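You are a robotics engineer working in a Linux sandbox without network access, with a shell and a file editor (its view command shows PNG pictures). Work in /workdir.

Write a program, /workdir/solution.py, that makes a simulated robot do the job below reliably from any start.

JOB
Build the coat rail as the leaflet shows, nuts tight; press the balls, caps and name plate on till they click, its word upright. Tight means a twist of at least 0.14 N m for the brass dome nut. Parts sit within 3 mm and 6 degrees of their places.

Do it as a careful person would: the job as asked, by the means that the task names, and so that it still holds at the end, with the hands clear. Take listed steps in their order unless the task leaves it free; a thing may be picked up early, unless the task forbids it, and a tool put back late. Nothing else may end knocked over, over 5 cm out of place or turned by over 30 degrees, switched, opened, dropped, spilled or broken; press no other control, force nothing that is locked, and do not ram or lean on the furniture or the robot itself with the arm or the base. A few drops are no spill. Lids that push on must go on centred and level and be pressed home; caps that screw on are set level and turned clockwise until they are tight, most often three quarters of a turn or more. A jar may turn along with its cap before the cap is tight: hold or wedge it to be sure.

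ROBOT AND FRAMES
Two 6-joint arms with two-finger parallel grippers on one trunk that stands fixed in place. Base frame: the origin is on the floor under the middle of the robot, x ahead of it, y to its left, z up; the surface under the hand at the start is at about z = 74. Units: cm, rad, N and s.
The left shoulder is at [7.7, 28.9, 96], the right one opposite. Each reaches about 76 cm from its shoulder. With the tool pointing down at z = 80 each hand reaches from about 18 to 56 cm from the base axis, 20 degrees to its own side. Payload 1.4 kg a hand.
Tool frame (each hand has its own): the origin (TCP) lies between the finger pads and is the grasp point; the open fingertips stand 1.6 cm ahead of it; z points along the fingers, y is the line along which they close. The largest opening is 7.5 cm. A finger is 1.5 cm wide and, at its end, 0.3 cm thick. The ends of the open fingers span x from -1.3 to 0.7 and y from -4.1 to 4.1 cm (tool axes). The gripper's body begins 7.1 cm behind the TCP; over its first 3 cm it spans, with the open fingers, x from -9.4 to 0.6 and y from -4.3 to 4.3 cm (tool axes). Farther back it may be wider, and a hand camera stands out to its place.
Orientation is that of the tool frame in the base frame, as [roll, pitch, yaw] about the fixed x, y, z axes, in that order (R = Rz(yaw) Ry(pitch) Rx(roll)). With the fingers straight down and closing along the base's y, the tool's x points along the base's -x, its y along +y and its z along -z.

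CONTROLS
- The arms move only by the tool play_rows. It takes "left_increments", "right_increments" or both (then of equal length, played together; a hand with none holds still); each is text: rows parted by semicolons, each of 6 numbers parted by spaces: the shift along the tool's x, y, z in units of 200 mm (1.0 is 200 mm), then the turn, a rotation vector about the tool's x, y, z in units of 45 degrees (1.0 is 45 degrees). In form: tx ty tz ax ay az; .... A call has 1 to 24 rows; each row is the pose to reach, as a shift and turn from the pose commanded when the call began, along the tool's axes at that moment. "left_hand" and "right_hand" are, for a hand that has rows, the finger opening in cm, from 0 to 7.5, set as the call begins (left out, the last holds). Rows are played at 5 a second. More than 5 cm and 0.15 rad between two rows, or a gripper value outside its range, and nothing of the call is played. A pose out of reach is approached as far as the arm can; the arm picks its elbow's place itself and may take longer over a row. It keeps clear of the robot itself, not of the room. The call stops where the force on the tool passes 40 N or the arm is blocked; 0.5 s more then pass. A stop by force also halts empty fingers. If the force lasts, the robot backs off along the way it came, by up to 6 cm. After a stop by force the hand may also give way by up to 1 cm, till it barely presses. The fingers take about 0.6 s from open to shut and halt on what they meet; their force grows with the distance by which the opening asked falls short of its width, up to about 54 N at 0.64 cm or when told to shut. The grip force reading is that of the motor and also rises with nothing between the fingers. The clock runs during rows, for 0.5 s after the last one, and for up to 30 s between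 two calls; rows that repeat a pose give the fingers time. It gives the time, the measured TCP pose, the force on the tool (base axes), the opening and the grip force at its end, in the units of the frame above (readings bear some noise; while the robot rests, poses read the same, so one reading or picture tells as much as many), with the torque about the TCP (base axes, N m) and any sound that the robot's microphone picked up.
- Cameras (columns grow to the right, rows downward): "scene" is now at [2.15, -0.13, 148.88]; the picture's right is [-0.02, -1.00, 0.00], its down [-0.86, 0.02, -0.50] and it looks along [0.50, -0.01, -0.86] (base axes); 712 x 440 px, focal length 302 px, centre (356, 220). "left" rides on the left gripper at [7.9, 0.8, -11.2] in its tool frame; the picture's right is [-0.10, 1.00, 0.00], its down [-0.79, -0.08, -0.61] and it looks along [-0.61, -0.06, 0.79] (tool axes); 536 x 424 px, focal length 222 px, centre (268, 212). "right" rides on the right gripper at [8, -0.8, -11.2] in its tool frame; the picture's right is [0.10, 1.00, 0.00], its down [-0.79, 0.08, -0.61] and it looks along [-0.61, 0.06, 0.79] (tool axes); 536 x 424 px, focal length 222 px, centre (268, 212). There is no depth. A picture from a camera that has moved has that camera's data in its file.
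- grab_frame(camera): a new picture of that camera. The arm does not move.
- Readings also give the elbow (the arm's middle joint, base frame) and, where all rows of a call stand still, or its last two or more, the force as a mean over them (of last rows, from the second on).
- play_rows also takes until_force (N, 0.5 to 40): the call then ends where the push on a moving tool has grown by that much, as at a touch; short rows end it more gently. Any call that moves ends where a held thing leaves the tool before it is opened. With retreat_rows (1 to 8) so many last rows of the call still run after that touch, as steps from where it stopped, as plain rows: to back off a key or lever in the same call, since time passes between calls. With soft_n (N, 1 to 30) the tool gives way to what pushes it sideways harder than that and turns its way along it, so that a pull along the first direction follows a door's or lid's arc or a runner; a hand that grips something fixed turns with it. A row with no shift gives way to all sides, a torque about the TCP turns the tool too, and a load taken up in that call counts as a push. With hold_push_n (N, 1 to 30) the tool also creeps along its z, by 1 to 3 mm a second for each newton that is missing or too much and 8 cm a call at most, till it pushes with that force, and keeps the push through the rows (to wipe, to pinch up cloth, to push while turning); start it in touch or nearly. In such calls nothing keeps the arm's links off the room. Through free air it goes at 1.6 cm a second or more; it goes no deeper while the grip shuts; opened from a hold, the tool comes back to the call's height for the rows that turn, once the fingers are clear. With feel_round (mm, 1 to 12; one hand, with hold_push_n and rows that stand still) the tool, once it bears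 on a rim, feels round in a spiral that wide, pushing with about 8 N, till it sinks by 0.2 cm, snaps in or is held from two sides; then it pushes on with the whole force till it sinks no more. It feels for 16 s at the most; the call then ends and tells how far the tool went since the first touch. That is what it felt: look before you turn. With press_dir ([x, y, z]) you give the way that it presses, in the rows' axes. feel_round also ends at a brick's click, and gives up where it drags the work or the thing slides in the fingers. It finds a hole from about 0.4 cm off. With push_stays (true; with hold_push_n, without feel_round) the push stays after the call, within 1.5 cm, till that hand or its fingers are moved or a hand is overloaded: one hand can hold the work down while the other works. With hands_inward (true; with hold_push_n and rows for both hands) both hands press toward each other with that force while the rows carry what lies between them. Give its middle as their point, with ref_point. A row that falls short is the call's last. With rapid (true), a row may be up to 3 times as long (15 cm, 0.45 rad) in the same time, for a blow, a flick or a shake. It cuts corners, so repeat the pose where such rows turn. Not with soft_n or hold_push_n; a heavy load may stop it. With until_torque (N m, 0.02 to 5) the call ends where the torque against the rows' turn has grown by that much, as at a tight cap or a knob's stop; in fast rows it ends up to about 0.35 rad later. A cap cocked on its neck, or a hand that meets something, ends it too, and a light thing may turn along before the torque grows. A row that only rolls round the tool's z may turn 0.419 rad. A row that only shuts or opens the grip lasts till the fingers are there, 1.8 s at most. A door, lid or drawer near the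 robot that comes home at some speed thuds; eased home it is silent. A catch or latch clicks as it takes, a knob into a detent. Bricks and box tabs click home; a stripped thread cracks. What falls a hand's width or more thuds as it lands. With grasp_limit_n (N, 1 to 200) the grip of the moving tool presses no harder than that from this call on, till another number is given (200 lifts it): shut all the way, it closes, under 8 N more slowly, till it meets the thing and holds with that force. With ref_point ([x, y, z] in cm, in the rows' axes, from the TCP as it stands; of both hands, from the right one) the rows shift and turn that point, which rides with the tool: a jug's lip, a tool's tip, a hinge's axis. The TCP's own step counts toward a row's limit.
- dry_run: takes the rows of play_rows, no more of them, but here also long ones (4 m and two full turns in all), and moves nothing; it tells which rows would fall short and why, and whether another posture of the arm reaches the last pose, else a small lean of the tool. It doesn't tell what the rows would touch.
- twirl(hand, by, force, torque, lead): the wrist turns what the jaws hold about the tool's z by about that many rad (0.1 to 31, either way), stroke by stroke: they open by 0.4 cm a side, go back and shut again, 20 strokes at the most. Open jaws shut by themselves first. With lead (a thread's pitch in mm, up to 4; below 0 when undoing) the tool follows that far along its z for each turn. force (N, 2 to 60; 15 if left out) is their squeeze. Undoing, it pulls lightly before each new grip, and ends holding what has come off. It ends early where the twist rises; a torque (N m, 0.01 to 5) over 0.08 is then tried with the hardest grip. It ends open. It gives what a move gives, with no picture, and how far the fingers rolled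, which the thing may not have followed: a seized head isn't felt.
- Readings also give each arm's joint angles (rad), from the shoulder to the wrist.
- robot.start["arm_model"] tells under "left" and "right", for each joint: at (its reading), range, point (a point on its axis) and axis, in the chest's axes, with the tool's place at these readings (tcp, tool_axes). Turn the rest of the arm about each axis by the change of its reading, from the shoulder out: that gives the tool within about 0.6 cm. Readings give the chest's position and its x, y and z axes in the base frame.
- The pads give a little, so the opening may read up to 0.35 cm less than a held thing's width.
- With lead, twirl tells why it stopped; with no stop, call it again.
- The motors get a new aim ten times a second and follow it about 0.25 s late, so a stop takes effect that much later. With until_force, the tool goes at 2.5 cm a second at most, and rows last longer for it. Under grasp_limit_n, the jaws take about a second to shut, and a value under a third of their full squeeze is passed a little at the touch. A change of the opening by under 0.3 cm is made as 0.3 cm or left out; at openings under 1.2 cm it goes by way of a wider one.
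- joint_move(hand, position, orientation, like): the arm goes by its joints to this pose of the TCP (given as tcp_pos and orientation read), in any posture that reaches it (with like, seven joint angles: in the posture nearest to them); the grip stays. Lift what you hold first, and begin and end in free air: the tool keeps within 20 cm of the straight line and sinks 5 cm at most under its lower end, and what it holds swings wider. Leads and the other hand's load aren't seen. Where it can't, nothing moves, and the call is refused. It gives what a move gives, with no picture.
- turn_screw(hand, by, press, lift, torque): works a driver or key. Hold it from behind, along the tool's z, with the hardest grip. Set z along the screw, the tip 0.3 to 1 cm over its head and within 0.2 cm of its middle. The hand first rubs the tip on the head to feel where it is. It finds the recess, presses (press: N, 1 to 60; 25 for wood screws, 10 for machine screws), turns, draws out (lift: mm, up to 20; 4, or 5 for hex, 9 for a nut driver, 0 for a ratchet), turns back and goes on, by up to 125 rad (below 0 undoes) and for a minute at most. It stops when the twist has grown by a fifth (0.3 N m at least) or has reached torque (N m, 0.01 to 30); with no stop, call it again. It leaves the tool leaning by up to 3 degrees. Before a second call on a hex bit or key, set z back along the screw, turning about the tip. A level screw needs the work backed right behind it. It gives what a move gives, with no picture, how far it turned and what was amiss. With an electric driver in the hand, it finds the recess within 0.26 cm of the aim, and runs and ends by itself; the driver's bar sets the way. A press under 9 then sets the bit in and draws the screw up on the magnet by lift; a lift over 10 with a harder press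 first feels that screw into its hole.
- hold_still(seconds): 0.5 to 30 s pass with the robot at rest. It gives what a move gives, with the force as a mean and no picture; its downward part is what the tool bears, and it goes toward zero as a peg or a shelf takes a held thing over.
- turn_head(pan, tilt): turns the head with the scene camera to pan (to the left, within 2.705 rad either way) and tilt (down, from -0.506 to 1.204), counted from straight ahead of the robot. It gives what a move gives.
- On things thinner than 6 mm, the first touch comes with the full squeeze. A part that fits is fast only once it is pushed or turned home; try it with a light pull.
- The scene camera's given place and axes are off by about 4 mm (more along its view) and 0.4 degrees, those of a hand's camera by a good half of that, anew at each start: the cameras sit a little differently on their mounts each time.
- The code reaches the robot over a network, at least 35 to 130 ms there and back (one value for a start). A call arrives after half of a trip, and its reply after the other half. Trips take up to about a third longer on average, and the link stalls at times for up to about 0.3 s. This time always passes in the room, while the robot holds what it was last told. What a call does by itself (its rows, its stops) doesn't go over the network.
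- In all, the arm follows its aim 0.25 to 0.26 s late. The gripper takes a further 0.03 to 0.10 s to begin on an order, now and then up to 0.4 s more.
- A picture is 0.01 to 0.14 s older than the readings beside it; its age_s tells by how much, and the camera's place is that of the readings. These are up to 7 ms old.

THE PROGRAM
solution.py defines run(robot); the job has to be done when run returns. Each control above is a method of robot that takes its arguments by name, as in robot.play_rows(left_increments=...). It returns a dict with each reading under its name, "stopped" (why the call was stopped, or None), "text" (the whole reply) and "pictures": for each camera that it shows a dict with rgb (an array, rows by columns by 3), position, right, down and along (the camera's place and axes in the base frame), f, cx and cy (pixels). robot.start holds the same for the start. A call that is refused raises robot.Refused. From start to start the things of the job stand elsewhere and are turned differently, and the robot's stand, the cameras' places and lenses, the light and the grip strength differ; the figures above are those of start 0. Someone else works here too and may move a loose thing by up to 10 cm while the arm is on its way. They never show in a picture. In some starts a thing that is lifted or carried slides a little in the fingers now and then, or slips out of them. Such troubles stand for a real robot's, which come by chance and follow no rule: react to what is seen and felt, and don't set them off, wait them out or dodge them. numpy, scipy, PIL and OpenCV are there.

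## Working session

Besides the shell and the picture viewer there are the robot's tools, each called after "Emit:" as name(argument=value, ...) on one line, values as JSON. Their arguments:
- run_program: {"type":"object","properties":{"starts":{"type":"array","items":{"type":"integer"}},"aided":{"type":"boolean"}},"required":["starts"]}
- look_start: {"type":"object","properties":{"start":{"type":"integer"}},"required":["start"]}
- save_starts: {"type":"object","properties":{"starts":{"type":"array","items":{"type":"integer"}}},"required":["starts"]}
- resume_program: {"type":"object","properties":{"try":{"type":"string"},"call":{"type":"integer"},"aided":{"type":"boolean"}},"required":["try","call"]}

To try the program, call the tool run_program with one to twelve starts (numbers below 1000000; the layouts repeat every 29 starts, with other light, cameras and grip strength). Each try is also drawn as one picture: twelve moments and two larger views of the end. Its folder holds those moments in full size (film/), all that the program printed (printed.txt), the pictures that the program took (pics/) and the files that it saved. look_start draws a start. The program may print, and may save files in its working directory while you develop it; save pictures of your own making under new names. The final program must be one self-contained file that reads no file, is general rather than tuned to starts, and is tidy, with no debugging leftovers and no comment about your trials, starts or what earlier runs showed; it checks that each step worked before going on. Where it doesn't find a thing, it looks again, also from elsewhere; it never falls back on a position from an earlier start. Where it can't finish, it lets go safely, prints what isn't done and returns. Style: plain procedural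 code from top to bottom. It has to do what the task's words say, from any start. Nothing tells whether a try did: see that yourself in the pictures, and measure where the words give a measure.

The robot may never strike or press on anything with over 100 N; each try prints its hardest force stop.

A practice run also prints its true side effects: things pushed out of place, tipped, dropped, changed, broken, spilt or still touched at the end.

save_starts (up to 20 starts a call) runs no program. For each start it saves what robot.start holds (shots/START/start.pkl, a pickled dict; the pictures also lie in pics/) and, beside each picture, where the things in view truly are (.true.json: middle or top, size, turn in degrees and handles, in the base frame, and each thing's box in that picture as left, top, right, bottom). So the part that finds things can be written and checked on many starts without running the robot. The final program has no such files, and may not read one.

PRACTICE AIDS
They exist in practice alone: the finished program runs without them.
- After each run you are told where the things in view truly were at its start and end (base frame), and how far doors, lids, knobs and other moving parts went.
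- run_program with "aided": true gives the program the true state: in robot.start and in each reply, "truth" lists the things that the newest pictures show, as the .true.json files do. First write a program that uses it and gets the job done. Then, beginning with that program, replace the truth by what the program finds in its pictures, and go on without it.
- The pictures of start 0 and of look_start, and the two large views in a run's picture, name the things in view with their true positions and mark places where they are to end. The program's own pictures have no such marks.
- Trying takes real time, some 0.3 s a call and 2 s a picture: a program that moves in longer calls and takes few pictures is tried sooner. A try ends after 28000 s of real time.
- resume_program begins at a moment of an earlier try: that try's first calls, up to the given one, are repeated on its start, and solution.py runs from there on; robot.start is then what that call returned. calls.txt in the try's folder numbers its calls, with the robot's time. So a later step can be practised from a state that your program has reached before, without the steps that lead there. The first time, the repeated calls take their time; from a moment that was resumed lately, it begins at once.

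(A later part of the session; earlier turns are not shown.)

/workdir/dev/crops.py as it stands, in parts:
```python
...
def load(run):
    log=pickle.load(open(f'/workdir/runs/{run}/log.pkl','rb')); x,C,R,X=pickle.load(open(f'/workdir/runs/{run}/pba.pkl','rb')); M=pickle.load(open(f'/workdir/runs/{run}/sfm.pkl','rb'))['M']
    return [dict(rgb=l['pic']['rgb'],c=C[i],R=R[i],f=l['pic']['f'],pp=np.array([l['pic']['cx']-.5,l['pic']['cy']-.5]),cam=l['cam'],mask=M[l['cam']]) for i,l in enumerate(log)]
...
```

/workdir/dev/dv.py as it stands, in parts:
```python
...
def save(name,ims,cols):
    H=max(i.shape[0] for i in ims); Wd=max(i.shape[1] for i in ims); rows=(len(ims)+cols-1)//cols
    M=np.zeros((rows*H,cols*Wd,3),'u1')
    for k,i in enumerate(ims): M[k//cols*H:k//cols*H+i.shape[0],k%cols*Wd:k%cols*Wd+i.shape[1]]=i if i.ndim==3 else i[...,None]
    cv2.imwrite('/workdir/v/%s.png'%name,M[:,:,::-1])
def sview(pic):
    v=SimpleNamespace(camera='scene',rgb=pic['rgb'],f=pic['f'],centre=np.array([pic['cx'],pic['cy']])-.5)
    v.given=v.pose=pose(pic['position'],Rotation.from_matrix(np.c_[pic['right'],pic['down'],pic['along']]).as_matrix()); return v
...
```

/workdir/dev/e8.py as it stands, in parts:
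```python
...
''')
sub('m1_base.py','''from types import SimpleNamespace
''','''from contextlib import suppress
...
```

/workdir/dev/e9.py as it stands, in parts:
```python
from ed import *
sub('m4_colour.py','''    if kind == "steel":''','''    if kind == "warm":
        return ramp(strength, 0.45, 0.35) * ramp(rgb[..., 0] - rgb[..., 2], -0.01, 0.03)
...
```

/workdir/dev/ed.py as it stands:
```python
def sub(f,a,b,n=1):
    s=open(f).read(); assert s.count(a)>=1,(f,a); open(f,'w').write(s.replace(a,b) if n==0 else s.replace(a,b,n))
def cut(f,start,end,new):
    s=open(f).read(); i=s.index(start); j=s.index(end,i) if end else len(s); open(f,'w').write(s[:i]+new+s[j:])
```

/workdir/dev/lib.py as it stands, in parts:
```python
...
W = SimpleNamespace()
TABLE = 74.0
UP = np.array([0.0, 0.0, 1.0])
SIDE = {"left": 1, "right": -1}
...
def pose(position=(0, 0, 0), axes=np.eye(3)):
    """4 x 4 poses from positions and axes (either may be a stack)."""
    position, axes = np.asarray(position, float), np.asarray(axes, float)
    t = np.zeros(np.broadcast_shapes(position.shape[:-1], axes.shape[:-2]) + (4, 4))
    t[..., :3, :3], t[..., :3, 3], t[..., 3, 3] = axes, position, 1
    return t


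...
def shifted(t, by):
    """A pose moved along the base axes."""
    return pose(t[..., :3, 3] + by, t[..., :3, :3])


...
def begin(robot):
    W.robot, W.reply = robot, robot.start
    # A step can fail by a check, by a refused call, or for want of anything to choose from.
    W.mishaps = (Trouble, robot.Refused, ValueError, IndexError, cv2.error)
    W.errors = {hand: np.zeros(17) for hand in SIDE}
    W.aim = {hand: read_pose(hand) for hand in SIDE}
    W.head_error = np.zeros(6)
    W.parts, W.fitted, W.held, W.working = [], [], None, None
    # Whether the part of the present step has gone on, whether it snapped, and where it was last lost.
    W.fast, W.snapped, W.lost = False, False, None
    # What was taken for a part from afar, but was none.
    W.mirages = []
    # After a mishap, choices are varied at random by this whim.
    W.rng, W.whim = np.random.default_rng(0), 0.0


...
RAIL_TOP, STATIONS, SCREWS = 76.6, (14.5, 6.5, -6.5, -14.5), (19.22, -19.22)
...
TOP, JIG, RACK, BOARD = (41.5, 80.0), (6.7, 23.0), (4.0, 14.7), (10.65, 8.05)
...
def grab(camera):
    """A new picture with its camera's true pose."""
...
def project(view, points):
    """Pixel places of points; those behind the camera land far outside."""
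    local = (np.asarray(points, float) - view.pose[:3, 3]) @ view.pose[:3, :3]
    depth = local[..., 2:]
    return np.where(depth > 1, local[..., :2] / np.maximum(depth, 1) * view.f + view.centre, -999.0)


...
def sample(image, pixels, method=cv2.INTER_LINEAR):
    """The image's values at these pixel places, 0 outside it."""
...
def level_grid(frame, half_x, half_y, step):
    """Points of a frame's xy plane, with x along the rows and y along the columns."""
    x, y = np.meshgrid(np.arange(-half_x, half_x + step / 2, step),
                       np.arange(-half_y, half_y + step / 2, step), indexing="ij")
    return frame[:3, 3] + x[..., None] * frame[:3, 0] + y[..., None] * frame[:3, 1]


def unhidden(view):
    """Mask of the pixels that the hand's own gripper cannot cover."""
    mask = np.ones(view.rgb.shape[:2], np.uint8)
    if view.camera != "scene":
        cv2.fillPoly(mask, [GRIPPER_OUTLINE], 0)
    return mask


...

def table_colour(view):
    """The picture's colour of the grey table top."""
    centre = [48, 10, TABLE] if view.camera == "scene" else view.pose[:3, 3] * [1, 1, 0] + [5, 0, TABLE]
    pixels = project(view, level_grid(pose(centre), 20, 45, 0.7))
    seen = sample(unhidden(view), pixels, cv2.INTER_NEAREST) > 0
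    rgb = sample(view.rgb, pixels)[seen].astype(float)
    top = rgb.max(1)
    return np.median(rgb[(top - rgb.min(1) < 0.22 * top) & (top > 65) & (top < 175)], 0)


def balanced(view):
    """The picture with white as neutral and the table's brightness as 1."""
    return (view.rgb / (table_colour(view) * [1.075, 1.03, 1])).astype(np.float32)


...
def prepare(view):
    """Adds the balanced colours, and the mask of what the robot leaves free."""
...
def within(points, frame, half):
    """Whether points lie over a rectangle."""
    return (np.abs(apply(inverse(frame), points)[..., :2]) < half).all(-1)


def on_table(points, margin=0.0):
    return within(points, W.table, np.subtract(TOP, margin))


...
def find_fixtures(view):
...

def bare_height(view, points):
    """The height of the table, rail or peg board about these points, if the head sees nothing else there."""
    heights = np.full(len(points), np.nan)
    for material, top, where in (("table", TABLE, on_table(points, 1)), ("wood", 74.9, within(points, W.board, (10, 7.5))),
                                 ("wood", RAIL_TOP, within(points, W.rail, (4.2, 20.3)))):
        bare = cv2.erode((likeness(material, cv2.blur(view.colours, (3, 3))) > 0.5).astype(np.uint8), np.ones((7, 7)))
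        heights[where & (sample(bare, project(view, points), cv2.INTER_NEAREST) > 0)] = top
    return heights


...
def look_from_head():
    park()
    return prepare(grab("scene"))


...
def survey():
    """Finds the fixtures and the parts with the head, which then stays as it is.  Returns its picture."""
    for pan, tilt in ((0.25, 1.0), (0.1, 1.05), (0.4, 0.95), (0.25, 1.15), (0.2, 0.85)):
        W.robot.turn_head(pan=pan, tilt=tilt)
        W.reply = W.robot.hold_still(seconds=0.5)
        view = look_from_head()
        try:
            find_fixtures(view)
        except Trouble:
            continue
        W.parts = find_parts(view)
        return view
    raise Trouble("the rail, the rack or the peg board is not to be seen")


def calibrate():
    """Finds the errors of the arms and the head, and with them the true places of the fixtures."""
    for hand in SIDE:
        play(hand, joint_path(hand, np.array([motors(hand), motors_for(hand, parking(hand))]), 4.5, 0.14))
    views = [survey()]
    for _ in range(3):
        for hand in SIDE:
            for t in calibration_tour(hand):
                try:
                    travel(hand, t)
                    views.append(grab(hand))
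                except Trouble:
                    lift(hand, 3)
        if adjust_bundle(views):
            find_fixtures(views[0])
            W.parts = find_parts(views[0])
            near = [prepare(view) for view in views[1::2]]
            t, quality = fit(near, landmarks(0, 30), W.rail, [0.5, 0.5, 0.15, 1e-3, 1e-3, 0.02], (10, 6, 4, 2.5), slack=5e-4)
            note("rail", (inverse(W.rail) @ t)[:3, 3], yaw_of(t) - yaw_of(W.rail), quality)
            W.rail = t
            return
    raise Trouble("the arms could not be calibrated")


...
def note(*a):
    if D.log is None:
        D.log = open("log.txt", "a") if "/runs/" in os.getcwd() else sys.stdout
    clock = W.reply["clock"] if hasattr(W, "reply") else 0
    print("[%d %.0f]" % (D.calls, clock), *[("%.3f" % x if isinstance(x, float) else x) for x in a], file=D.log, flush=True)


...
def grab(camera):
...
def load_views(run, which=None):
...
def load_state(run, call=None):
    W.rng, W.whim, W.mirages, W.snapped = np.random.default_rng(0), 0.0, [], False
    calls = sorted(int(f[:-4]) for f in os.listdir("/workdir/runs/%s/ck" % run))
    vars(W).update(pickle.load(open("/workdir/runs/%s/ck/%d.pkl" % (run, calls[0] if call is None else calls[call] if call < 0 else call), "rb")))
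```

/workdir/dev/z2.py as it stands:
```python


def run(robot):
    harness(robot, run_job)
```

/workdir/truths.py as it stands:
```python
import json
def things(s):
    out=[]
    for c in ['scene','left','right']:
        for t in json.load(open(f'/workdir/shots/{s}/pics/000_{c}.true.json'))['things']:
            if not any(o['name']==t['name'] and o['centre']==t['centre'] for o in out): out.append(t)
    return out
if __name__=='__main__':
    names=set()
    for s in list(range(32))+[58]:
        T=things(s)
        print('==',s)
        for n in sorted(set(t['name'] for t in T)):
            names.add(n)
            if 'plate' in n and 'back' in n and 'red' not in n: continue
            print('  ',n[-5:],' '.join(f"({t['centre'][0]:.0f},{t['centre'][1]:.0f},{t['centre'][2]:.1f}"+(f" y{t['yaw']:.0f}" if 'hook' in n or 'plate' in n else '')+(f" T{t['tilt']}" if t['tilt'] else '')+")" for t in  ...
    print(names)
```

```bash
cd /workdir/dev; export OMP_NUM_THREADS=1; cat > t84.py <<'E'
from dv import *
run='043_start210'; load_state(run,68)
meta=pickle.load(open('/workdir/runs/%s/views.pkl'%run,'rb'))
r=[i for i,m in enumerate(meta) if m['camera']=='right']; l=[i for i,m in enumerate(meta) if m['camera']=='left']
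V=load_views(run,[0,l[3],r[2],r[16],r[18],r[20]])
save('a',[cv2.resize(v.rgb,(536,424)) for v in V],3)
for v in V:
    centre = [48, 10, TABLE] if v.camera == "scene" else v.pose[:3, 3] * [1, 1, 0] + [5, 0, TABLE]
    g=level_grid(pose(centre), 20, 45, 0.7); px=project(v,g); seen=(sample(unhidden(v), px, cv2.INTER_NEAREST) > 0)&on_table(g,2)&~within(g,W.rail,(9,25))&~within(g,W.board,(12,10))&~within(g,W.rack,(6,16))
    print(v.camera,seen.sum(),np.percentile(sample(v.rgb,px)[seen],[20,50,80],axis=0).tolist())
E
python t84.py
```

```text
scene 4342 [[105.0, 102.0, 98.0], [113.0, 109.0, 105.0], [132.0, 128.0, 122.0]]
left 374 [[110.0, 109.0, 105.60000000000001], [121.0, 120.0, 117.0], [146.0, 144.0, 143.0]]
right 701 [[174.0, 135.0, 111.0], [182.0, 142.0, 119.0], [186.0, 145.0, 122.0]]
right 457 [[150.0, 114.0, 94.0], [199.0, 156.0, 132.0], [211.0, 166.0, 141.0]]
right 1140 [[124.0, 94.0, 77.0], [129.0, 99.0, 81.0], [139.0, 107.0, 88.0]]
right 949 [[128.60000000000002, 99.0, 81.0], [143.0, 110.0, 91.0], [153.0, 118.0, 98.40000000000009]]
```

View /workdir/v/a.png

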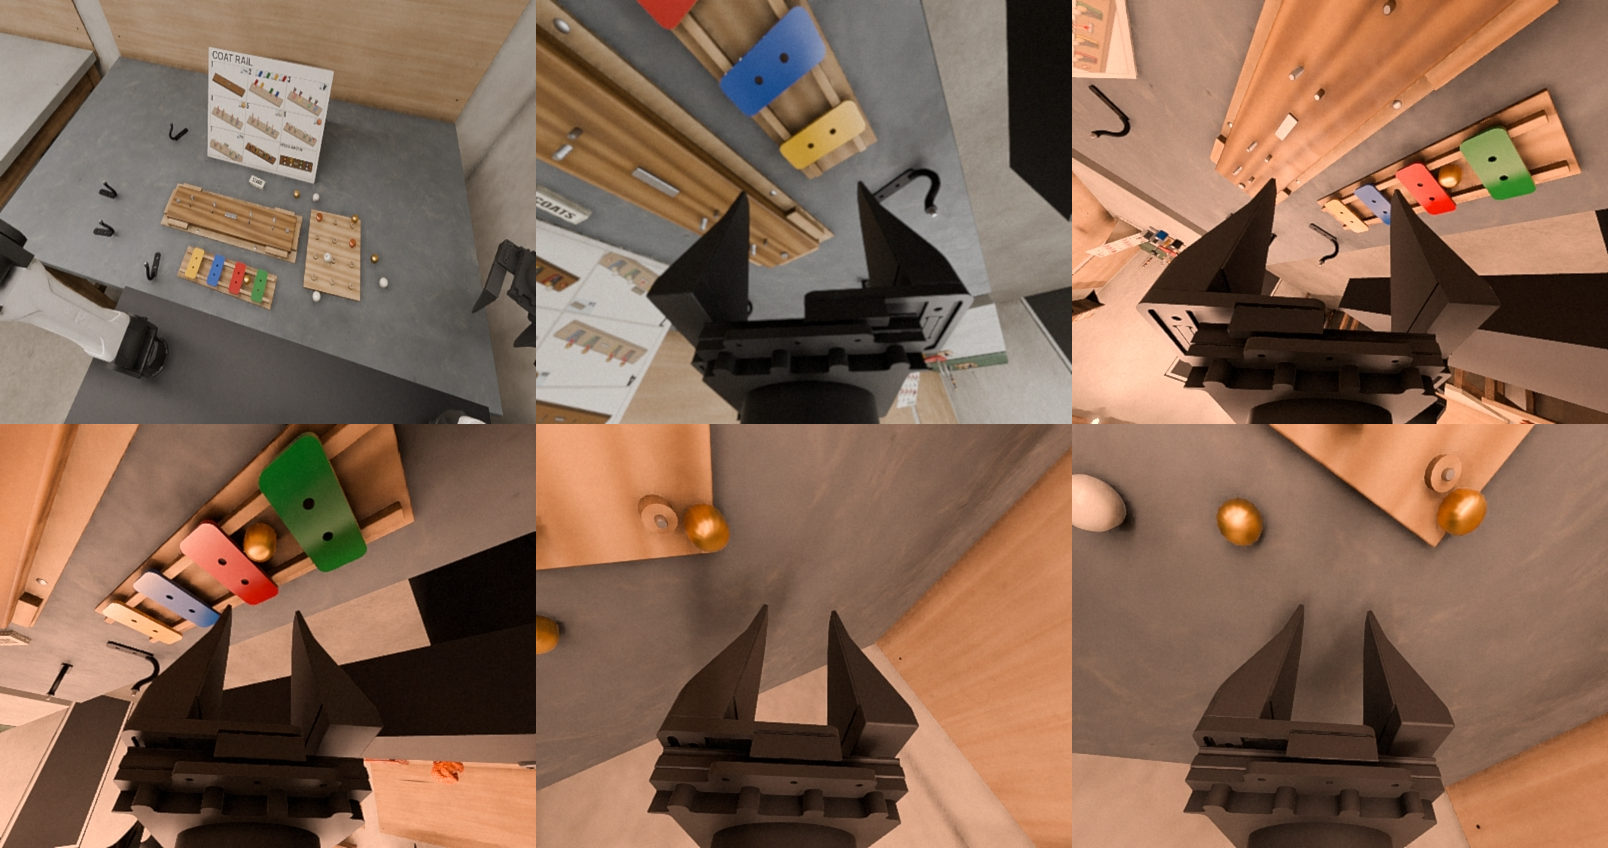

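Emit:
save_starts(starts=[500,501,502,503,504,505,506,507,508,509,510,511,512,513,514,515,516,517,518,519])

```text
shots/500: start.pkl, pics/000_scene.true.json, pics/000_right.true.json, pics/000_left.true.json
shots/501: start.pkl, pics/000_scene.true.json, pics/000_right.true.json, pics/000_left.true.json
shots/502: start.pkl, pics/000_scene.true.json, pics/000_right.true.json, pics/000_left.true.json
shots/503: start.pkl, pics/000_scene.true.json, pics/000_right.true.json, pics/000_left.true.json
shots/504: start.pkl, pics/000_scene.true.json, pics/000_right.true.json, pics/000_left.true.json
shots/505: start.pkl, pics/000_scene.true.json, pics/000_right.true.json, pics/000_left.true.json
shots/506: start.pkl, pics/000_scene.true.json, pics/000_right.true.json, pics/000_left.true.json
shots/507: start.pkl, pics/000_scene.true.json, pics/000_right.true.json, pics/000_left.true.json
shots/508: start.pkl, pics/000_scene.true.json, pics/000_right.true.json, pics/000_left.true.json
shots/509: start.pkl, pics/000_scene.true.json, pics/000_right.true.json, pics/000_left.true.json
shots/510: start.pkl, pics/000_scene.true.json, pics/000_right.true.json, pics/000_left.true.json
shots/511: start.pkl, pics/000_scene.true.json, pics/000_right.true.json, pics/000_left.true.json
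shots/512: start.pkl, pics/000_scene.true.json, pics/000_right.true.json, pics/000_left.true.json
shots/513: start.pkl, pics/000_scene.true.json, pics/000_right.true.json, pics/000_left.true.json
shots/514: start.pkl, pics/000_scene.true.json, pics/000_right.true.json, pics/000_left.true.json
shots/515: start.pkl, pics/000_scene.true.json, pics/000_right.true.json, pics/000_left.true.json
shots/516: start.pkl, pics/000_scene.true.json, pics/000_right.true.json, pics/000_left.true.json
shots/517: start.pkl, pics/000_scene.true.json, pics/000_right.true.json, pics/000_left.true.json
shots/518: start.pkl, pics/000_scene.true.json, pics/000_right.true.json, pics/000_left.true.json
shots/519: start.pkl, pics/000_scene.true.json, pics/000_right.true.json, pics/000_left.true.json
```

Emit:
save_starts(starts=[520,521,522,523,524,525,526,527,528,529,530,531,532,533,534,535,536,537,538,539])

```text
shots/520: start.pkl, pics/000_scene.true.json, pics/000_right.true.json, pics/000_left.true.json
shots/521: start.pkl, pics/000_scene.true.json, pics/000_right.true.json, pics/000_left.true.json
shots/522: start.pkl, pics/000_scene.true.json, pics/000_right.true.json, pics/000_left.true.json
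shots/523: start.pkl, pics/000_scene.true.json, pics/000_right.true.json, pics/000_left.true.json
shots/524: start.pkl, pics/000_scene.true.json, pics/000_right.true.json, pics/000_left.true.json
shots/525: start.pkl, pics/000_scene.true.json, pics/000_right.true.json, pics/000_left.true.json
shots/526: start.pkl, pics/000_scene.true.json, pics/000_right.true.json, pics/000_left.true.json
shots/527: start.pkl, pics/000_scene.true.json, pics/000_right.true.json, pics/000_left.true.json
shots/528: start.pkl, pics/000_scene.true.json, pics/000_right.true.json, pics/000_left.true.json
shots/529: start.pkl, pics/000_scene.true.json, pics/000_right.true.json, pics/000_left.true.json
shots/530: start.pkl, pics/000_scene.true.json, pics/000_right.true.json, pics/000_left.true.json
shots/531: start.pkl, pics/000_scene.true.json, pics/000_right.true.json, pics/000_left.true.json
shots/532: start.pkl, pics/000_scene.true.json, pics/000_right.true.json, pics/000_left.true.json
shots/533: start.pkl, pics/000_scene.true.json, pics/000_right.true.json, pics/000_left.true.json
shots/534: start.pkl, pics/000_scene.true.json, pics/000_right.true.json, pics/000_left.true.json
shots/535: start.pkl, pics/000_scene.true.json, pics/000_right.true.json, pics/000_left.true.json
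shots/536: start.pkl, pics/000_scene.true.json, pics/000_right.true.json, pics/000_left.true.json
shots/537: start.pkl, pics/000_scene.true.json, pics/000_right.true.json, pics/000_left.true.json
shots/538: start.pkl, pics/000_scene.true.json, pics/000_right.true.json, pics/000_left.true.json
shots/539: start.pkl, pics/000_scene.true.json, pics/000_right.true.json, pics/000_left.true.json
```

Emit:
save_starts(starts=[540,541,542,543,544,545,546,547,548,549,550,551,552,553,554,555,556,557,558,559])

```text
shots/540: start.pkl, pics/000_scene.true.json, pics/000_right.true.json, pics/000_left.true.json
shots/541: start.pkl, pics/000_scene.true.json, pics/000_right.true.json, pics/000_left.true.json
shots/542: start.pkl, pics/000_scene.true.json, pics/000_right.true.json, pics/000_left.true.json
shots/543: start.pkl, pics/000_scene.true.json, pics/000_right.true.json, pics/000_left.true.json
shots/544: start.pkl, pics/000_scene.true.json, pics/000_right.true.json, pics/000_left.true.json
shots/545: start.pkl, pics/000_scene.true.json, pics/000_right.true.json, pics/000_left.true.json
shots/546: start.pkl, pics/000_scene.true.json, pics/000_right.true.json, pics/000_left.true.json
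shots/547: start.pkl, pics/000_scene.true.json, pics/000_right.true.json, pics/000_left.true.json
shots/548: start.pkl, pics/000_scene.true.json, pics/000_right.true.json, pics/000_left.true.json
shots/549: start.pkl, pics/000_scene.true.json, pics/000_right.true.json, pics/000_left.true.json
shots/550: start.pkl, pics/000_scene.true.json, pics/000_right.true.json, pics/000_left.true.json
shots/551: start.pkl, pics/000_scene.true.json, pics/000_right.true.json, pics/000_left.true.json
shots/552: start.pkl, pics/000_scene.true.json, pics/000_right.true.json, pics/000_left.true.json
shots/553: start.pkl, pics/000_scene.true.json, pics/000_right.true.json, pics/000_left.true.json
shots/554: start.pkl, pics/000_scene.true.json, pics/000_right.true.json, pics/000_left.true.json
shots/555: start.pkl, pics/000_scene.true.json, pics/000_right.true.json, pics/000_left.true.json
shots/556: start.pkl, pics/000_scene.true.json, pics/000_right.true.json, pics/000_left.true.json
shots/557: start.pkl, pics/000_scene.true.json, pics/000_right.true.json, pics/000_left.true.json
shots/558: start.pkl, pics/000_scene.true.json, pics/000_right.true.json, pics/000_left.true.json
shots/559: start.pkl, pics/000_scene.true.json, pics/000_right.true.json, pics/000_left.true.json
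```

Emit:
save_starts(starts=[560,561,562,563,564,565,566,567,568,569,570,571,572,573,574,575,576,577,578,579])

```text
shots/560: start.pkl, pics/000_scene.true.json, pics/000_right.true.json, pics/000_left.true.json
shots/561: start.pkl, pics/000_scene.true.json, pics/000_right.true.json, pics/000_left.true.json
shots/562: start.pkl, pics/000_scene.true.json, pics/000_right.true.json, pics/000_left.true.json
shots/563: start.pkl, pics/000_scene.true.json, pics/000_right.true.json, pics/000_left.true.json
shots/564: start.pkl, pics/000_scene.true.json, pics/000_right.true.json, pics/000_left.true.json
shots/565: start.pkl, pics/000_scene.true.json, pics/000_right.true.json, pics/000_left.true.json
shots/566: start.pkl, pics/000_scene.true.json, pics/000_right.true.json, pics/000_left.true.json
shots/567: start.pkl, pics/000_scene.true.json, pics/000_right.true.json, pics/000_left.true.json
shots/568: start.pkl, pics/000_scene.true.json, pics/000_right.true.json, pics/000_left.true.json
shots/569: start.pkl, pics/000_scene.true.json, pics/000_right.true.json, pics/000_left.true.json
shots/570: start.pkl, pics/000_scene.true.json, pics/000_right.true.json, pics/000_left.true.json
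shots/571: start.pkl, pics/000_scene.true.json, pics/000_right.true.json, pics/000_left.true.json
shots/572: start.pkl, pics/000_scene.true.json, pics/000_right.true.json, pics/000_left.true.json
shots/573: start.pkl, pics/000_scene.true.json, pics/000_right.true.json, pics/000_left.true.json
shots/574: start.pkl, pics/000_scene.true.json, pics/000_right.true.json, pics/000_left.true.json
shots/575: start.pkl, pics/000_scene.true.json, pics/000_right.true.json, pics/000_left.true.json
shots/576: start.pkl, pics/000_scene.true.json, pics/000_right.true.json, pics/000_left.true.json
shots/577: start.pkl, pics/000_scene.true.json, pics/000_right.true.json, pics/000_left.true.json
shots/578: start.pkl, pics/000_scene.true.json, pics/000_right.true.json, pics/000_left.true.json
shots/579: start.pkl, pics/000_scene.true.json, pics/000_right.true.json, pics/000_left.true.json
```

```bash
cd /workdir/dev; export OMP_NUM_THREADS=1; cat > t85.py <<'E'
from dv import *
import glob,json
rows=[]
seen=set()
for d in sorted(glob.glob('/workdir/shots/*'))+sorted(glob.glob('/workdir/runs/0[34]*_start*')):
    s=int(d.split('start')[-1]) if 'runs' in d else int(os.path.basename(d))
    if s in seen: continue
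    for cam in ('scene','left','right'):
        f=d+'/pics/000_%s.png'%cam
        if not os.path.exists(f): continue
        seen.add(s)
        j=json.load(open(f[:-4]+'.json')); j['rgb']=cv2.imread(f)[:,:,::-1].copy()
        if 'position' not in j: print(j.keys()); raise SystemExit
        v=sview(j); v.camera=cam
        g=level_grid(pose([52,0,TABLE]),24,60,.7); px=project(v,g); ok=sample(unhidden(v),px,cv2.INTER_NEAREST)>0
        rgb=sample(v.rgb,px)[ok].astype(float)
        # bluest third of the mid tones
        mid=rgb[rgb.sum(1)>0.6*np.median(rgb.sum(1))]; b=mid[:,2]/(mid[:,0]+1); lo,hi=np.percentile(b,[75,92])
        c=np.median(mid[(b>=lo)&(b<=hi)],0)
        rows.append((s,cam,*c,c[0]/c[1],c[2]/c[1],(rgb.max(1)>=254).mean()))
pickle.dump(rows,open('casts.pkl','wb'))
print(len(seen))
for cam in ('scene','left','right'):
    R=[r for r in rows if r[1]==cam]; A=np.array([r[2:] for r in R])
    print(cam,len(R)); print(np.percentile(A,[0,2,10,50,90,98,100],axis=0).round(2))
    for k,nm in ((1,'G'),(3,'R/G'),(4,'B/G')):
        o=np.argsort(A[:,k]); print('  ',nm,'low',[(R[i][0],round(A[i,k],2)) for i in o[:4]],'high',[(R[i][0],round(A[i,k],2)) for i in o[-4:]])
E
python t85.py | sed 's/np.float64//g'
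```

```text
144
scene 144
[[ 76.    83.    83.     0.85   0.93   0.  ]
 [ 84.    87.    87.86   0.91   0.94   0.  ]
 [ 91.    94.    94.3    0.93   0.95   0.  ]
 [109.   113.   112.     0.98   0.99   0.  ]
 [136.7  135.7  134.     1.03   1.04   0.  ]
 [201.19 197.21 188.42   1.05   1.05   0.01]
 [211.   206.   206.     1.06   1.1    0.11]]
   G low [(2, (83.0)), (524, (83.0)), (512, (87.0)), (547, (87.0))] high [(546, (197.0)), (560, (198.5)), (569, (199.0)), (577, (206.0))]
   R/G low [(11, (0.85)), (10, (0.9)), (576, (0.91)), (538, (0.91))] high [(565, (1.05)), (2, (1.05)), (560, (1.05)), (569, (1.06))]
   B/G low [(539, (0.93)), (540, (0.94)), (5, (0.94)), (532, (0.94))] high [(578, (1.05)), (553, (1.05)), (524, (1.06)), (118, (1.1))]
left 144
[[ 75.    81.    84.     0.88   0.93   0.  ]
 [ 85.86  86.86  86.86   0.92   0.94   0.  ]
 [ 95.    98.3   98.3    0.93   0.96   0.  ]
 [117.   120.   119.     0.98   1.     0.  ]
 [147.7  150.   146.     1.02   1.04   0.  ]
 [162.56 162.   162.28   1.04   1.07   0.01]
 [167.   172.   171.     1.06   1.16   0.01]]
   G low [(11, (81.0)), (18, (86.0)), (567, (86.0)), (31, (87.0))] high [(560, (162.0)), (527, (162.0)), (535, (171.0)), (517, (172.0))]
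   R/G low [(37, (0.88)), (538, (0.9)), (96, (0.91)), (506, (0.92))] high [(559, (1.04)), (117, (1.04)), (556, (1.05)), (121, (1.06))]
   B/G low [(540, (0.93)), (509, (0.93)), (546, (0.93)), (206, (0.94))] high [(519, (1.07)), (18, (1.08)), (140, (1.09)), (500, (1.16))]
right 144
[[ 84.    87.    84.     0.87   0.84   0.  ]
 [ 89.72  92.16  87.86   0.89   0.92   0.  ]
 [ 99.95 104.   103.3    0.94   0.95   0.  ]
 [117.   119.5  119.     0.98   1.     0.  ]
 [140.7  143.7  143.35   1.02   1.04   0.  ]
 [158.67 154.7  153.33   1.05   1.05   0.01]
 [178.   174.   174.     1.29   1.07   0.12]]
   G low [(14, (87.0)), (5, (87.0)), (512, (87.0)), (16, (93.0))] high [(12, (154.0)), (2, (159.0)), (560, (174.0)), (531, (174.0))]
   R/G low [(11, (0.87)), (572, (0.88)), (500, (0.89)), (206, (0.89))] high [(540, (1.05)), (550, (1.05)), (30, (1.06)), (210, (1.29))]
   B/G low [(210, (0.84)), (207, (0.91)), (569, (0.92)), (205, (0.92))] high [(19, (1.05)), (37, (1.06)), (11, (1.07)), (500, (1.07))]
```

```bash
cd /workdir/dev; export OMP_NUM_THREADS=1; cat > t86.py <<'E'
from dv import *
rows=pickle.load(open('casts.pkl','rb'))
R=sorted([r for r in rows if r[1]=='scene'],key=lambda r:-r[3]); print([(r[0],int(r[3]),round(r[7],2)) for r in R[:14]])
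ims=[]
for s in (577,569,560,546,R[4][0],524):
    import glob
    f=glob.glob('/workdir/shots/%d/pics/000_scene.png'%s)+glob.glob('/workdir/runs/*_start%d/pics/000_scene.png'%s)
    im=cv2.imread(f[0])[:,:,::-1].copy(); cv2.putText(im,str(s),(5,25),0,.9,(255,0,255),2); ims.append(im)
save('a',ims,2)
E
python t86.py | sed 's/np.float64//g'
```

```text
[(577, 206, (0.0)), (569, 199, (0.0)), (560, 198, (0.0)), (546, 197, (0.0)), (575, 187, (0.11)), (205, 173, (0.0)), (515, 152, (0.0)), (520, 149, (0.0)), (200, 147, (0.02)), (544, 144, (0.0)), (562, 141, (0.0)), (574, 140, (0.0)), (531, 138, (0.0)), (532, 138, (0.0))]
```

View /workdir/v/a.png

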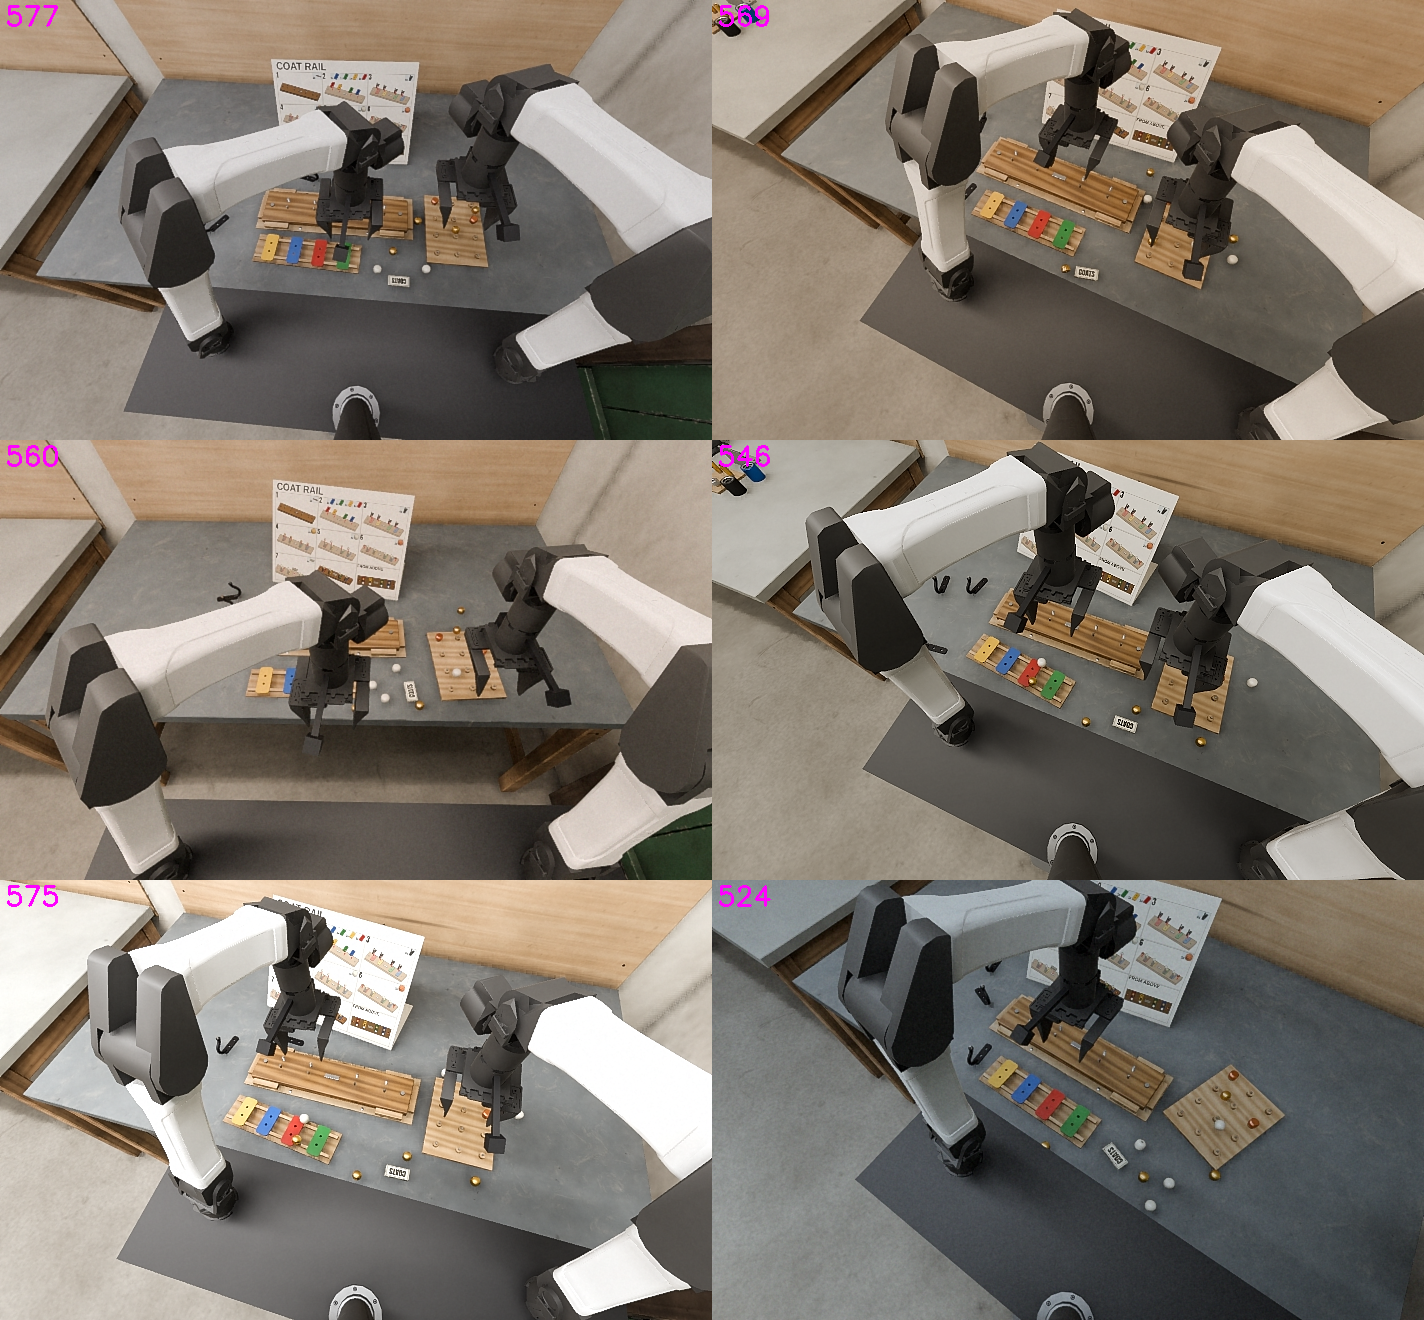

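```bash
cd /workdir/dev; export OMP_NUM_THREADS=1 OPENBLAS_NUM_THREADS=1; cp m4_colour.py old/m4_043.py; cp lib.py old/lib_043.py
python - <<'E'
from ed import *
cut('m4_colour.py','def table_colour(view):','def balanced','''def seen_colours(view, points):
    pixels = project(view, points)
    return sample(view.rgb, pixels)[sample(unhidden(view), pixels, cv2.INTER_NEAREST) > 0].astype(float)


def usual_colour(views, points):
    """The colour that most of these points have in a camera's pictures."""
    rgb = np.concatenate([seen_colours(view, points) for view in views]) + 0.5
    return np.median(rgb / rgb[:, 1:2], 0) * np.median(rgb[:, 1])


def table_colour(view):
    """The picture's colour of the grey table top, which is near the one usual for its camera."""
    centre = [48, 10, TABLE] if view.camera == "scene" else view.pose[:3, 3] * [1, 1, 0] + [5, 0, TABLE]
    shares = seen_colours(view, level_grid(pose(centre), 20, 45, 0.7)) / W.greys[view.camera]
    top = shares.max(1)
    shares = shares[(top - shares.min(1) < 0.22 * top) & (top > 0.55) & (top < 1.5)]
    return W.greys[view.camera] * np.median(np.r_[shares, np.ones((9, 3))], 0)


''')
sub('m6_scene.py','''def bare_height(view, points):''','''def open_table():
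    """Points of the table top round the fixtures."""
    points = level_grid(shifted(W.rail @ pose([-8, 0, 0]), (TABLE - RAIL_TOP) * UP), 20, 45, 0.7).reshape(-1, 3)
    for frame, half in ((W.rail, JIG), (W.rack, RACK), (W.board, BOARD)):
        points = points[~within(points, frame, np.add(half, 2))]
    return points[on_table(points, 2)]


def bare_height(view, points):''')
sub('m7_space.py','''        view = look_from_head()
        try:
            find_fixtures(view)
''','''        view = grab("scene")
        W.greys["scene"] = usual_colour([view], level_grid(pose([53, 15, TABLE]), 17, 60, 1))
        try:
            find_fixtures(prepare(view))
''')
sub('m7_space.py','''            near = [prepare(view) for view in views[1::2]]
''','''            for hand in SIDE:
                W.greys[hand] = usual_colour([view for view in views if view.camera == hand], open_table())
            note("greys", W.greys)
            near = [prepare(view) for view in views[1::2]]
''')
sub('m1_base.py','''    W.head_error = np.zeros(6)
''','''    W.head_error = np.zeros(6)
    # The table's usual colour in each camera.
    W.greys = {}
''')
E
./build.sh z2.py
cat > t87.py <<'E'
from dv import *
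import glob
def old(view):
    centre = [48, 10, TABLE] if view.camera == "scene" else view.pose[:3, 3] * [1, 1, 0] + [5, 0, TABLE]
    rgb = seen_colours(view, level_grid(pose(centre), 20, 45, 0.7)); top = rgb.max(1)
    k=(top - rgb.min(1) < 0.22 * top) & (top > 65) & (top < 175)
    return np.median(rgb[k], 0) if k.any() else np.full(3,np.nan)
def greys(run):
    load_state(run,min(int(f[:-4]) for f in os.listdir('/workdir/runs/%s/ck'%run)))
    V=load_views(run,range(31))
    W.greys={'scene':usual_colour(V[:1],level_grid(pose([53, 15, TABLE]), 17, 60, 1))}
    for h in SIDE: W.greys[h]=usual_colour([v for v in V if v.camera==h],open_table())
if __name__=='__main__':
  for d in sorted(glob.glob('/workdir/runs/043_start*'))+sorted(glob.glob('/workdir/runs/038_start*')):
    run=os.path.basename(d); greys(run); V=load_views(run,range(0,400,4)); txt=''
    for cam in ('scene','left','right'):
        vs=[v for v in V if v.camera==cam]
        n=np.array([table_colour(v) for v in vs]); o=np.array([old(v) for v in vs]); r=n/o; g=n/W.greys[cam]
        txt+=' | %s %s new/old %.2f-%.2f chr %.3f rel %.2f-%.2f'%(cam[0],W.greys[cam].round().astype(int),np.nanmin(r[:,1]),np.nanmax(r[:,1]),np.nanmax(np.abs(r[:,0]/r[:,2]-1)),g[:,1].min(),g[:,1].max())
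    print(run[-3:]+txt,flush=True)
E
python t87.py 2>&1 | grep -v Warn
```

```text
200 | s [131 136 134] new/old 1.00-1.00 chr 0.008 rel 0.97-0.98 | l [112 114 113] new/old 0.83-1.01 chr 0.038 rel 0.72-1.28 | r [124 122 118] new/old 1.00-1.06 chr 0.016 rel 0.80-1.10
201 | s [121 122 124] new/old 1.00-1.00 chr 0.008 rel 0.99-1.00 | l [101 108 116] new/old 0.60-1.01 chr 0.196 rel 0.73-1.21 | r [134 140 145] new/old 1.00-1.11 chr 0.046 rel 0.69-1.15
202 | s [135 130 122] new/old 1.00-1.01 chr 0.008 rel 0.97-0.98 | l [131 128 126] new/old 0.99-1.16 chr 0.086 rel 0.68-1.25 | r [120 120 116] new/old 0.99-1.03 chr 0.025 rel 0.69-1.12
203 | s [131 138 141] new/old 1.00-1.00 chr 0.007 rel 0.98-0.98 | l [134 134 137] new/old 0.99-1.18 chr 0.052 rel 0.74-1.20 | r [138 140 141] new/old 1.00-1.15 chr 0.036 rel 0.79-1.13
204 | s [123 128 131] new/old 1.00-1.00 chr 0.000 rel 0.96-0.96 | l [109 106 102] new/old 0.76-1.01 chr 0.055 rel 0.73-1.26 | r [130 128 125] new/old 1.00-1.06 chr 0.012 rel 0.74-1.03
205 | s [98 98 93] new/old 1.00-1.00 chr 0.011 rel 0.94-0.94 | l [101 104 103] new/old 0.66-1.00 chr 0.114 rel 0.67-1.32 | r [136 136 129] new/old 1.00-1.03 chr 0.011 rel 0.69-0.88
206 | s [113 110 105] new/old 1.00-1.00 chr 0.010 rel 0.94-0.95 | l [115 112 106] new/old 0.59-1.02 chr 0.083 rel 0.66-1.33 | r [115 128 131] new/old 0.95-1.00 chr 0.029 rel 0.80-0.99
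207 | s [128 124 118] new/old 1.00-1.00 chr 0.009 rel 0.97-0.98 | l [140 140 135] new/old 0.99-1.19 chr 0.116 rel 0.76-1.22 | r [128 128 116] new/old 1.00-1.02 chr 0.019 rel 0.72-1.08
208 | s [112 112 110] new/old 0.99-1.00 chr 0.010 rel 0.94-0.96 | l [121 124 128] new/old 0.99-1.03 chr 0.014 rel 0.67-1.25 | r [134 138 137] new/old 1.00-1.06 chr 0.016 rel 0.77-0.99
209 | s [128 136 139] new/old 1.00-1.00 chr 0.008 rel 0.94-0.94 | l [145 150 155] new/old 1.00-1.43 chr 0.112 rel 0.70-1.19 | r [149 156 162] new/old 1.00-1.14 chr 0.209 rel 0.73-1.07
210 | s [118 114 108] new/old 1.00-1.01 chr 0.009 rel 0.96-0.97 | l [122 120 118] new/old 0.99-1.46 chr 0.092 rel 0.62-1.20 | r [188 146 122] new/old 1.05-1.60 chr 0.567 rel 0.63-1.04
211 | s [125 122 116] new/old 1.00-1.00 chr 0.001 rel 0.97-0.97 | l [135 134 134] new/old 0.99-1.25 chr 0.042 rel 0.73-1.21 | r [143 150 155] new/old 1.00-1.17 chr 0.032 rel 0.80-1.14
117 | s [126 124 118] new/old 1.00-1.00 chr 0.000 rel 0.94-0.95 | l [120 116 112] new/old 0.92-1.03 chr 0.084 rel 0.70-1.31 | r [131 134 133] new/old 1.00-1.05 chr 0.011 rel 0.69-0.97
118 | s [104 110 120] new/old 0.99-1.00 chr 0.010 rel 0.95-0.96 | l [106 108 112] new/old 0.95-1.02 chr 0.042 rel 0.69-1.25 | r [134 136 139] new/old 1.00-1.05 chr 0.011 rel 0.69-1.06
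119 | s [120 124 121] new/old 1.00-1.00 chr 0.009 rel 0.95-0.96 | l [125 128 126] new/old 0.99-1.51 chr 0.018 rel 0.74-1.32 | r [129 134 136] new/old 1.00-1.03 chr 0.010 rel 0.76-1.12
121 | s [121 116 109] new/old 1.00-1.01 chr 0.009 rel 0.94-0.95 | l [102  96  90] new/old 0.54-1.01 chr 0.119 rel 0.74-1.33 | r [122 120 113] new/old 1.00-1.08 chr 0.030 rel 0.69-1.04
124 | s [130 124 117] new/old 1.00-1.01 chr 0.009 rel 0.96-0.96 | l [134 130 128] new/old 0.99-1.08 chr 0.019 rel 0.72-1.23 | r [149 154 157] new/old 1.00-1.28 chr 0.022 rel 0.74-1.12
125 | s [124 134 138] new/old 1.02-1.02 chr 0.021 rel 0.96-0.98 | l [108 114 119] new/old 0.99-1.02 chr 0.021 rel 0.73-1.14 | r [108 112 114] new/old 0.99-1.00 chr 0.023 rel 0.79-1.15
126 | s [125 122 118] new/old 0.98-0.99 chr 0.000 rel 0.96-0.98 | l [131 130 126] new/old 0.96-1.12 chr 0.050 rel 0.74-1.21 | r [136 134 131] new/old 1.00-1.05 chr 0.020 rel 0.79-1.20
132 | s [141 142 136] new/old 1.01-1.01 chr 0.007 rel 0.97-0.98 | l [139 146 146] new/old 1.00-1.21 chr 0.036 rel 0.76-1.16 | r [154 164 166] new/old 1.00-1.47 chr 0.084 rel 0.65-1.11
136 | s [112 108 105] new/old 0.97-0.99 chr 0.011 rel 0.94-0.97 | l [107 110 112] new/old 0.95-1.02 chr 0.086 rel 0.70-1.21 | r [115 120 121] new/old 0.99-1.05 chr 0.037 rel 0.71-1.14
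140 | s [119 126 129] new/old 0.99-1.00 chr 0.009 rel 0.95-0.96 | l [128 132 144] new/old 0.95-1.41 chr 0.044 rel 0.68-1.23 | r [157 156 156] new/old 1.00-1.15 chr 0.094 rel 0.73-1.11
141 | s [107 108 104] new/old 1.00-1.00 chr 0.010 rel 0.97-0.98 | l [110 112 110] new/old 0.98-1.01 chr 0.012 rel 0.75-1.23 | r [126 122 119] new/old 1.00-1.07 chr 0.011 rel 0.77-1.01
154 | s [104 104 102] new/old 0.98-0.99 chr 0.010 rel 0.97-0.97 | l [115 116 114] new/old 0.99-1.01 chr 0.010 rel 0.80-1.19 | r [121 122 120] new/old 1.00-1.01 chr 0.010 rel 0.85-1.19
```

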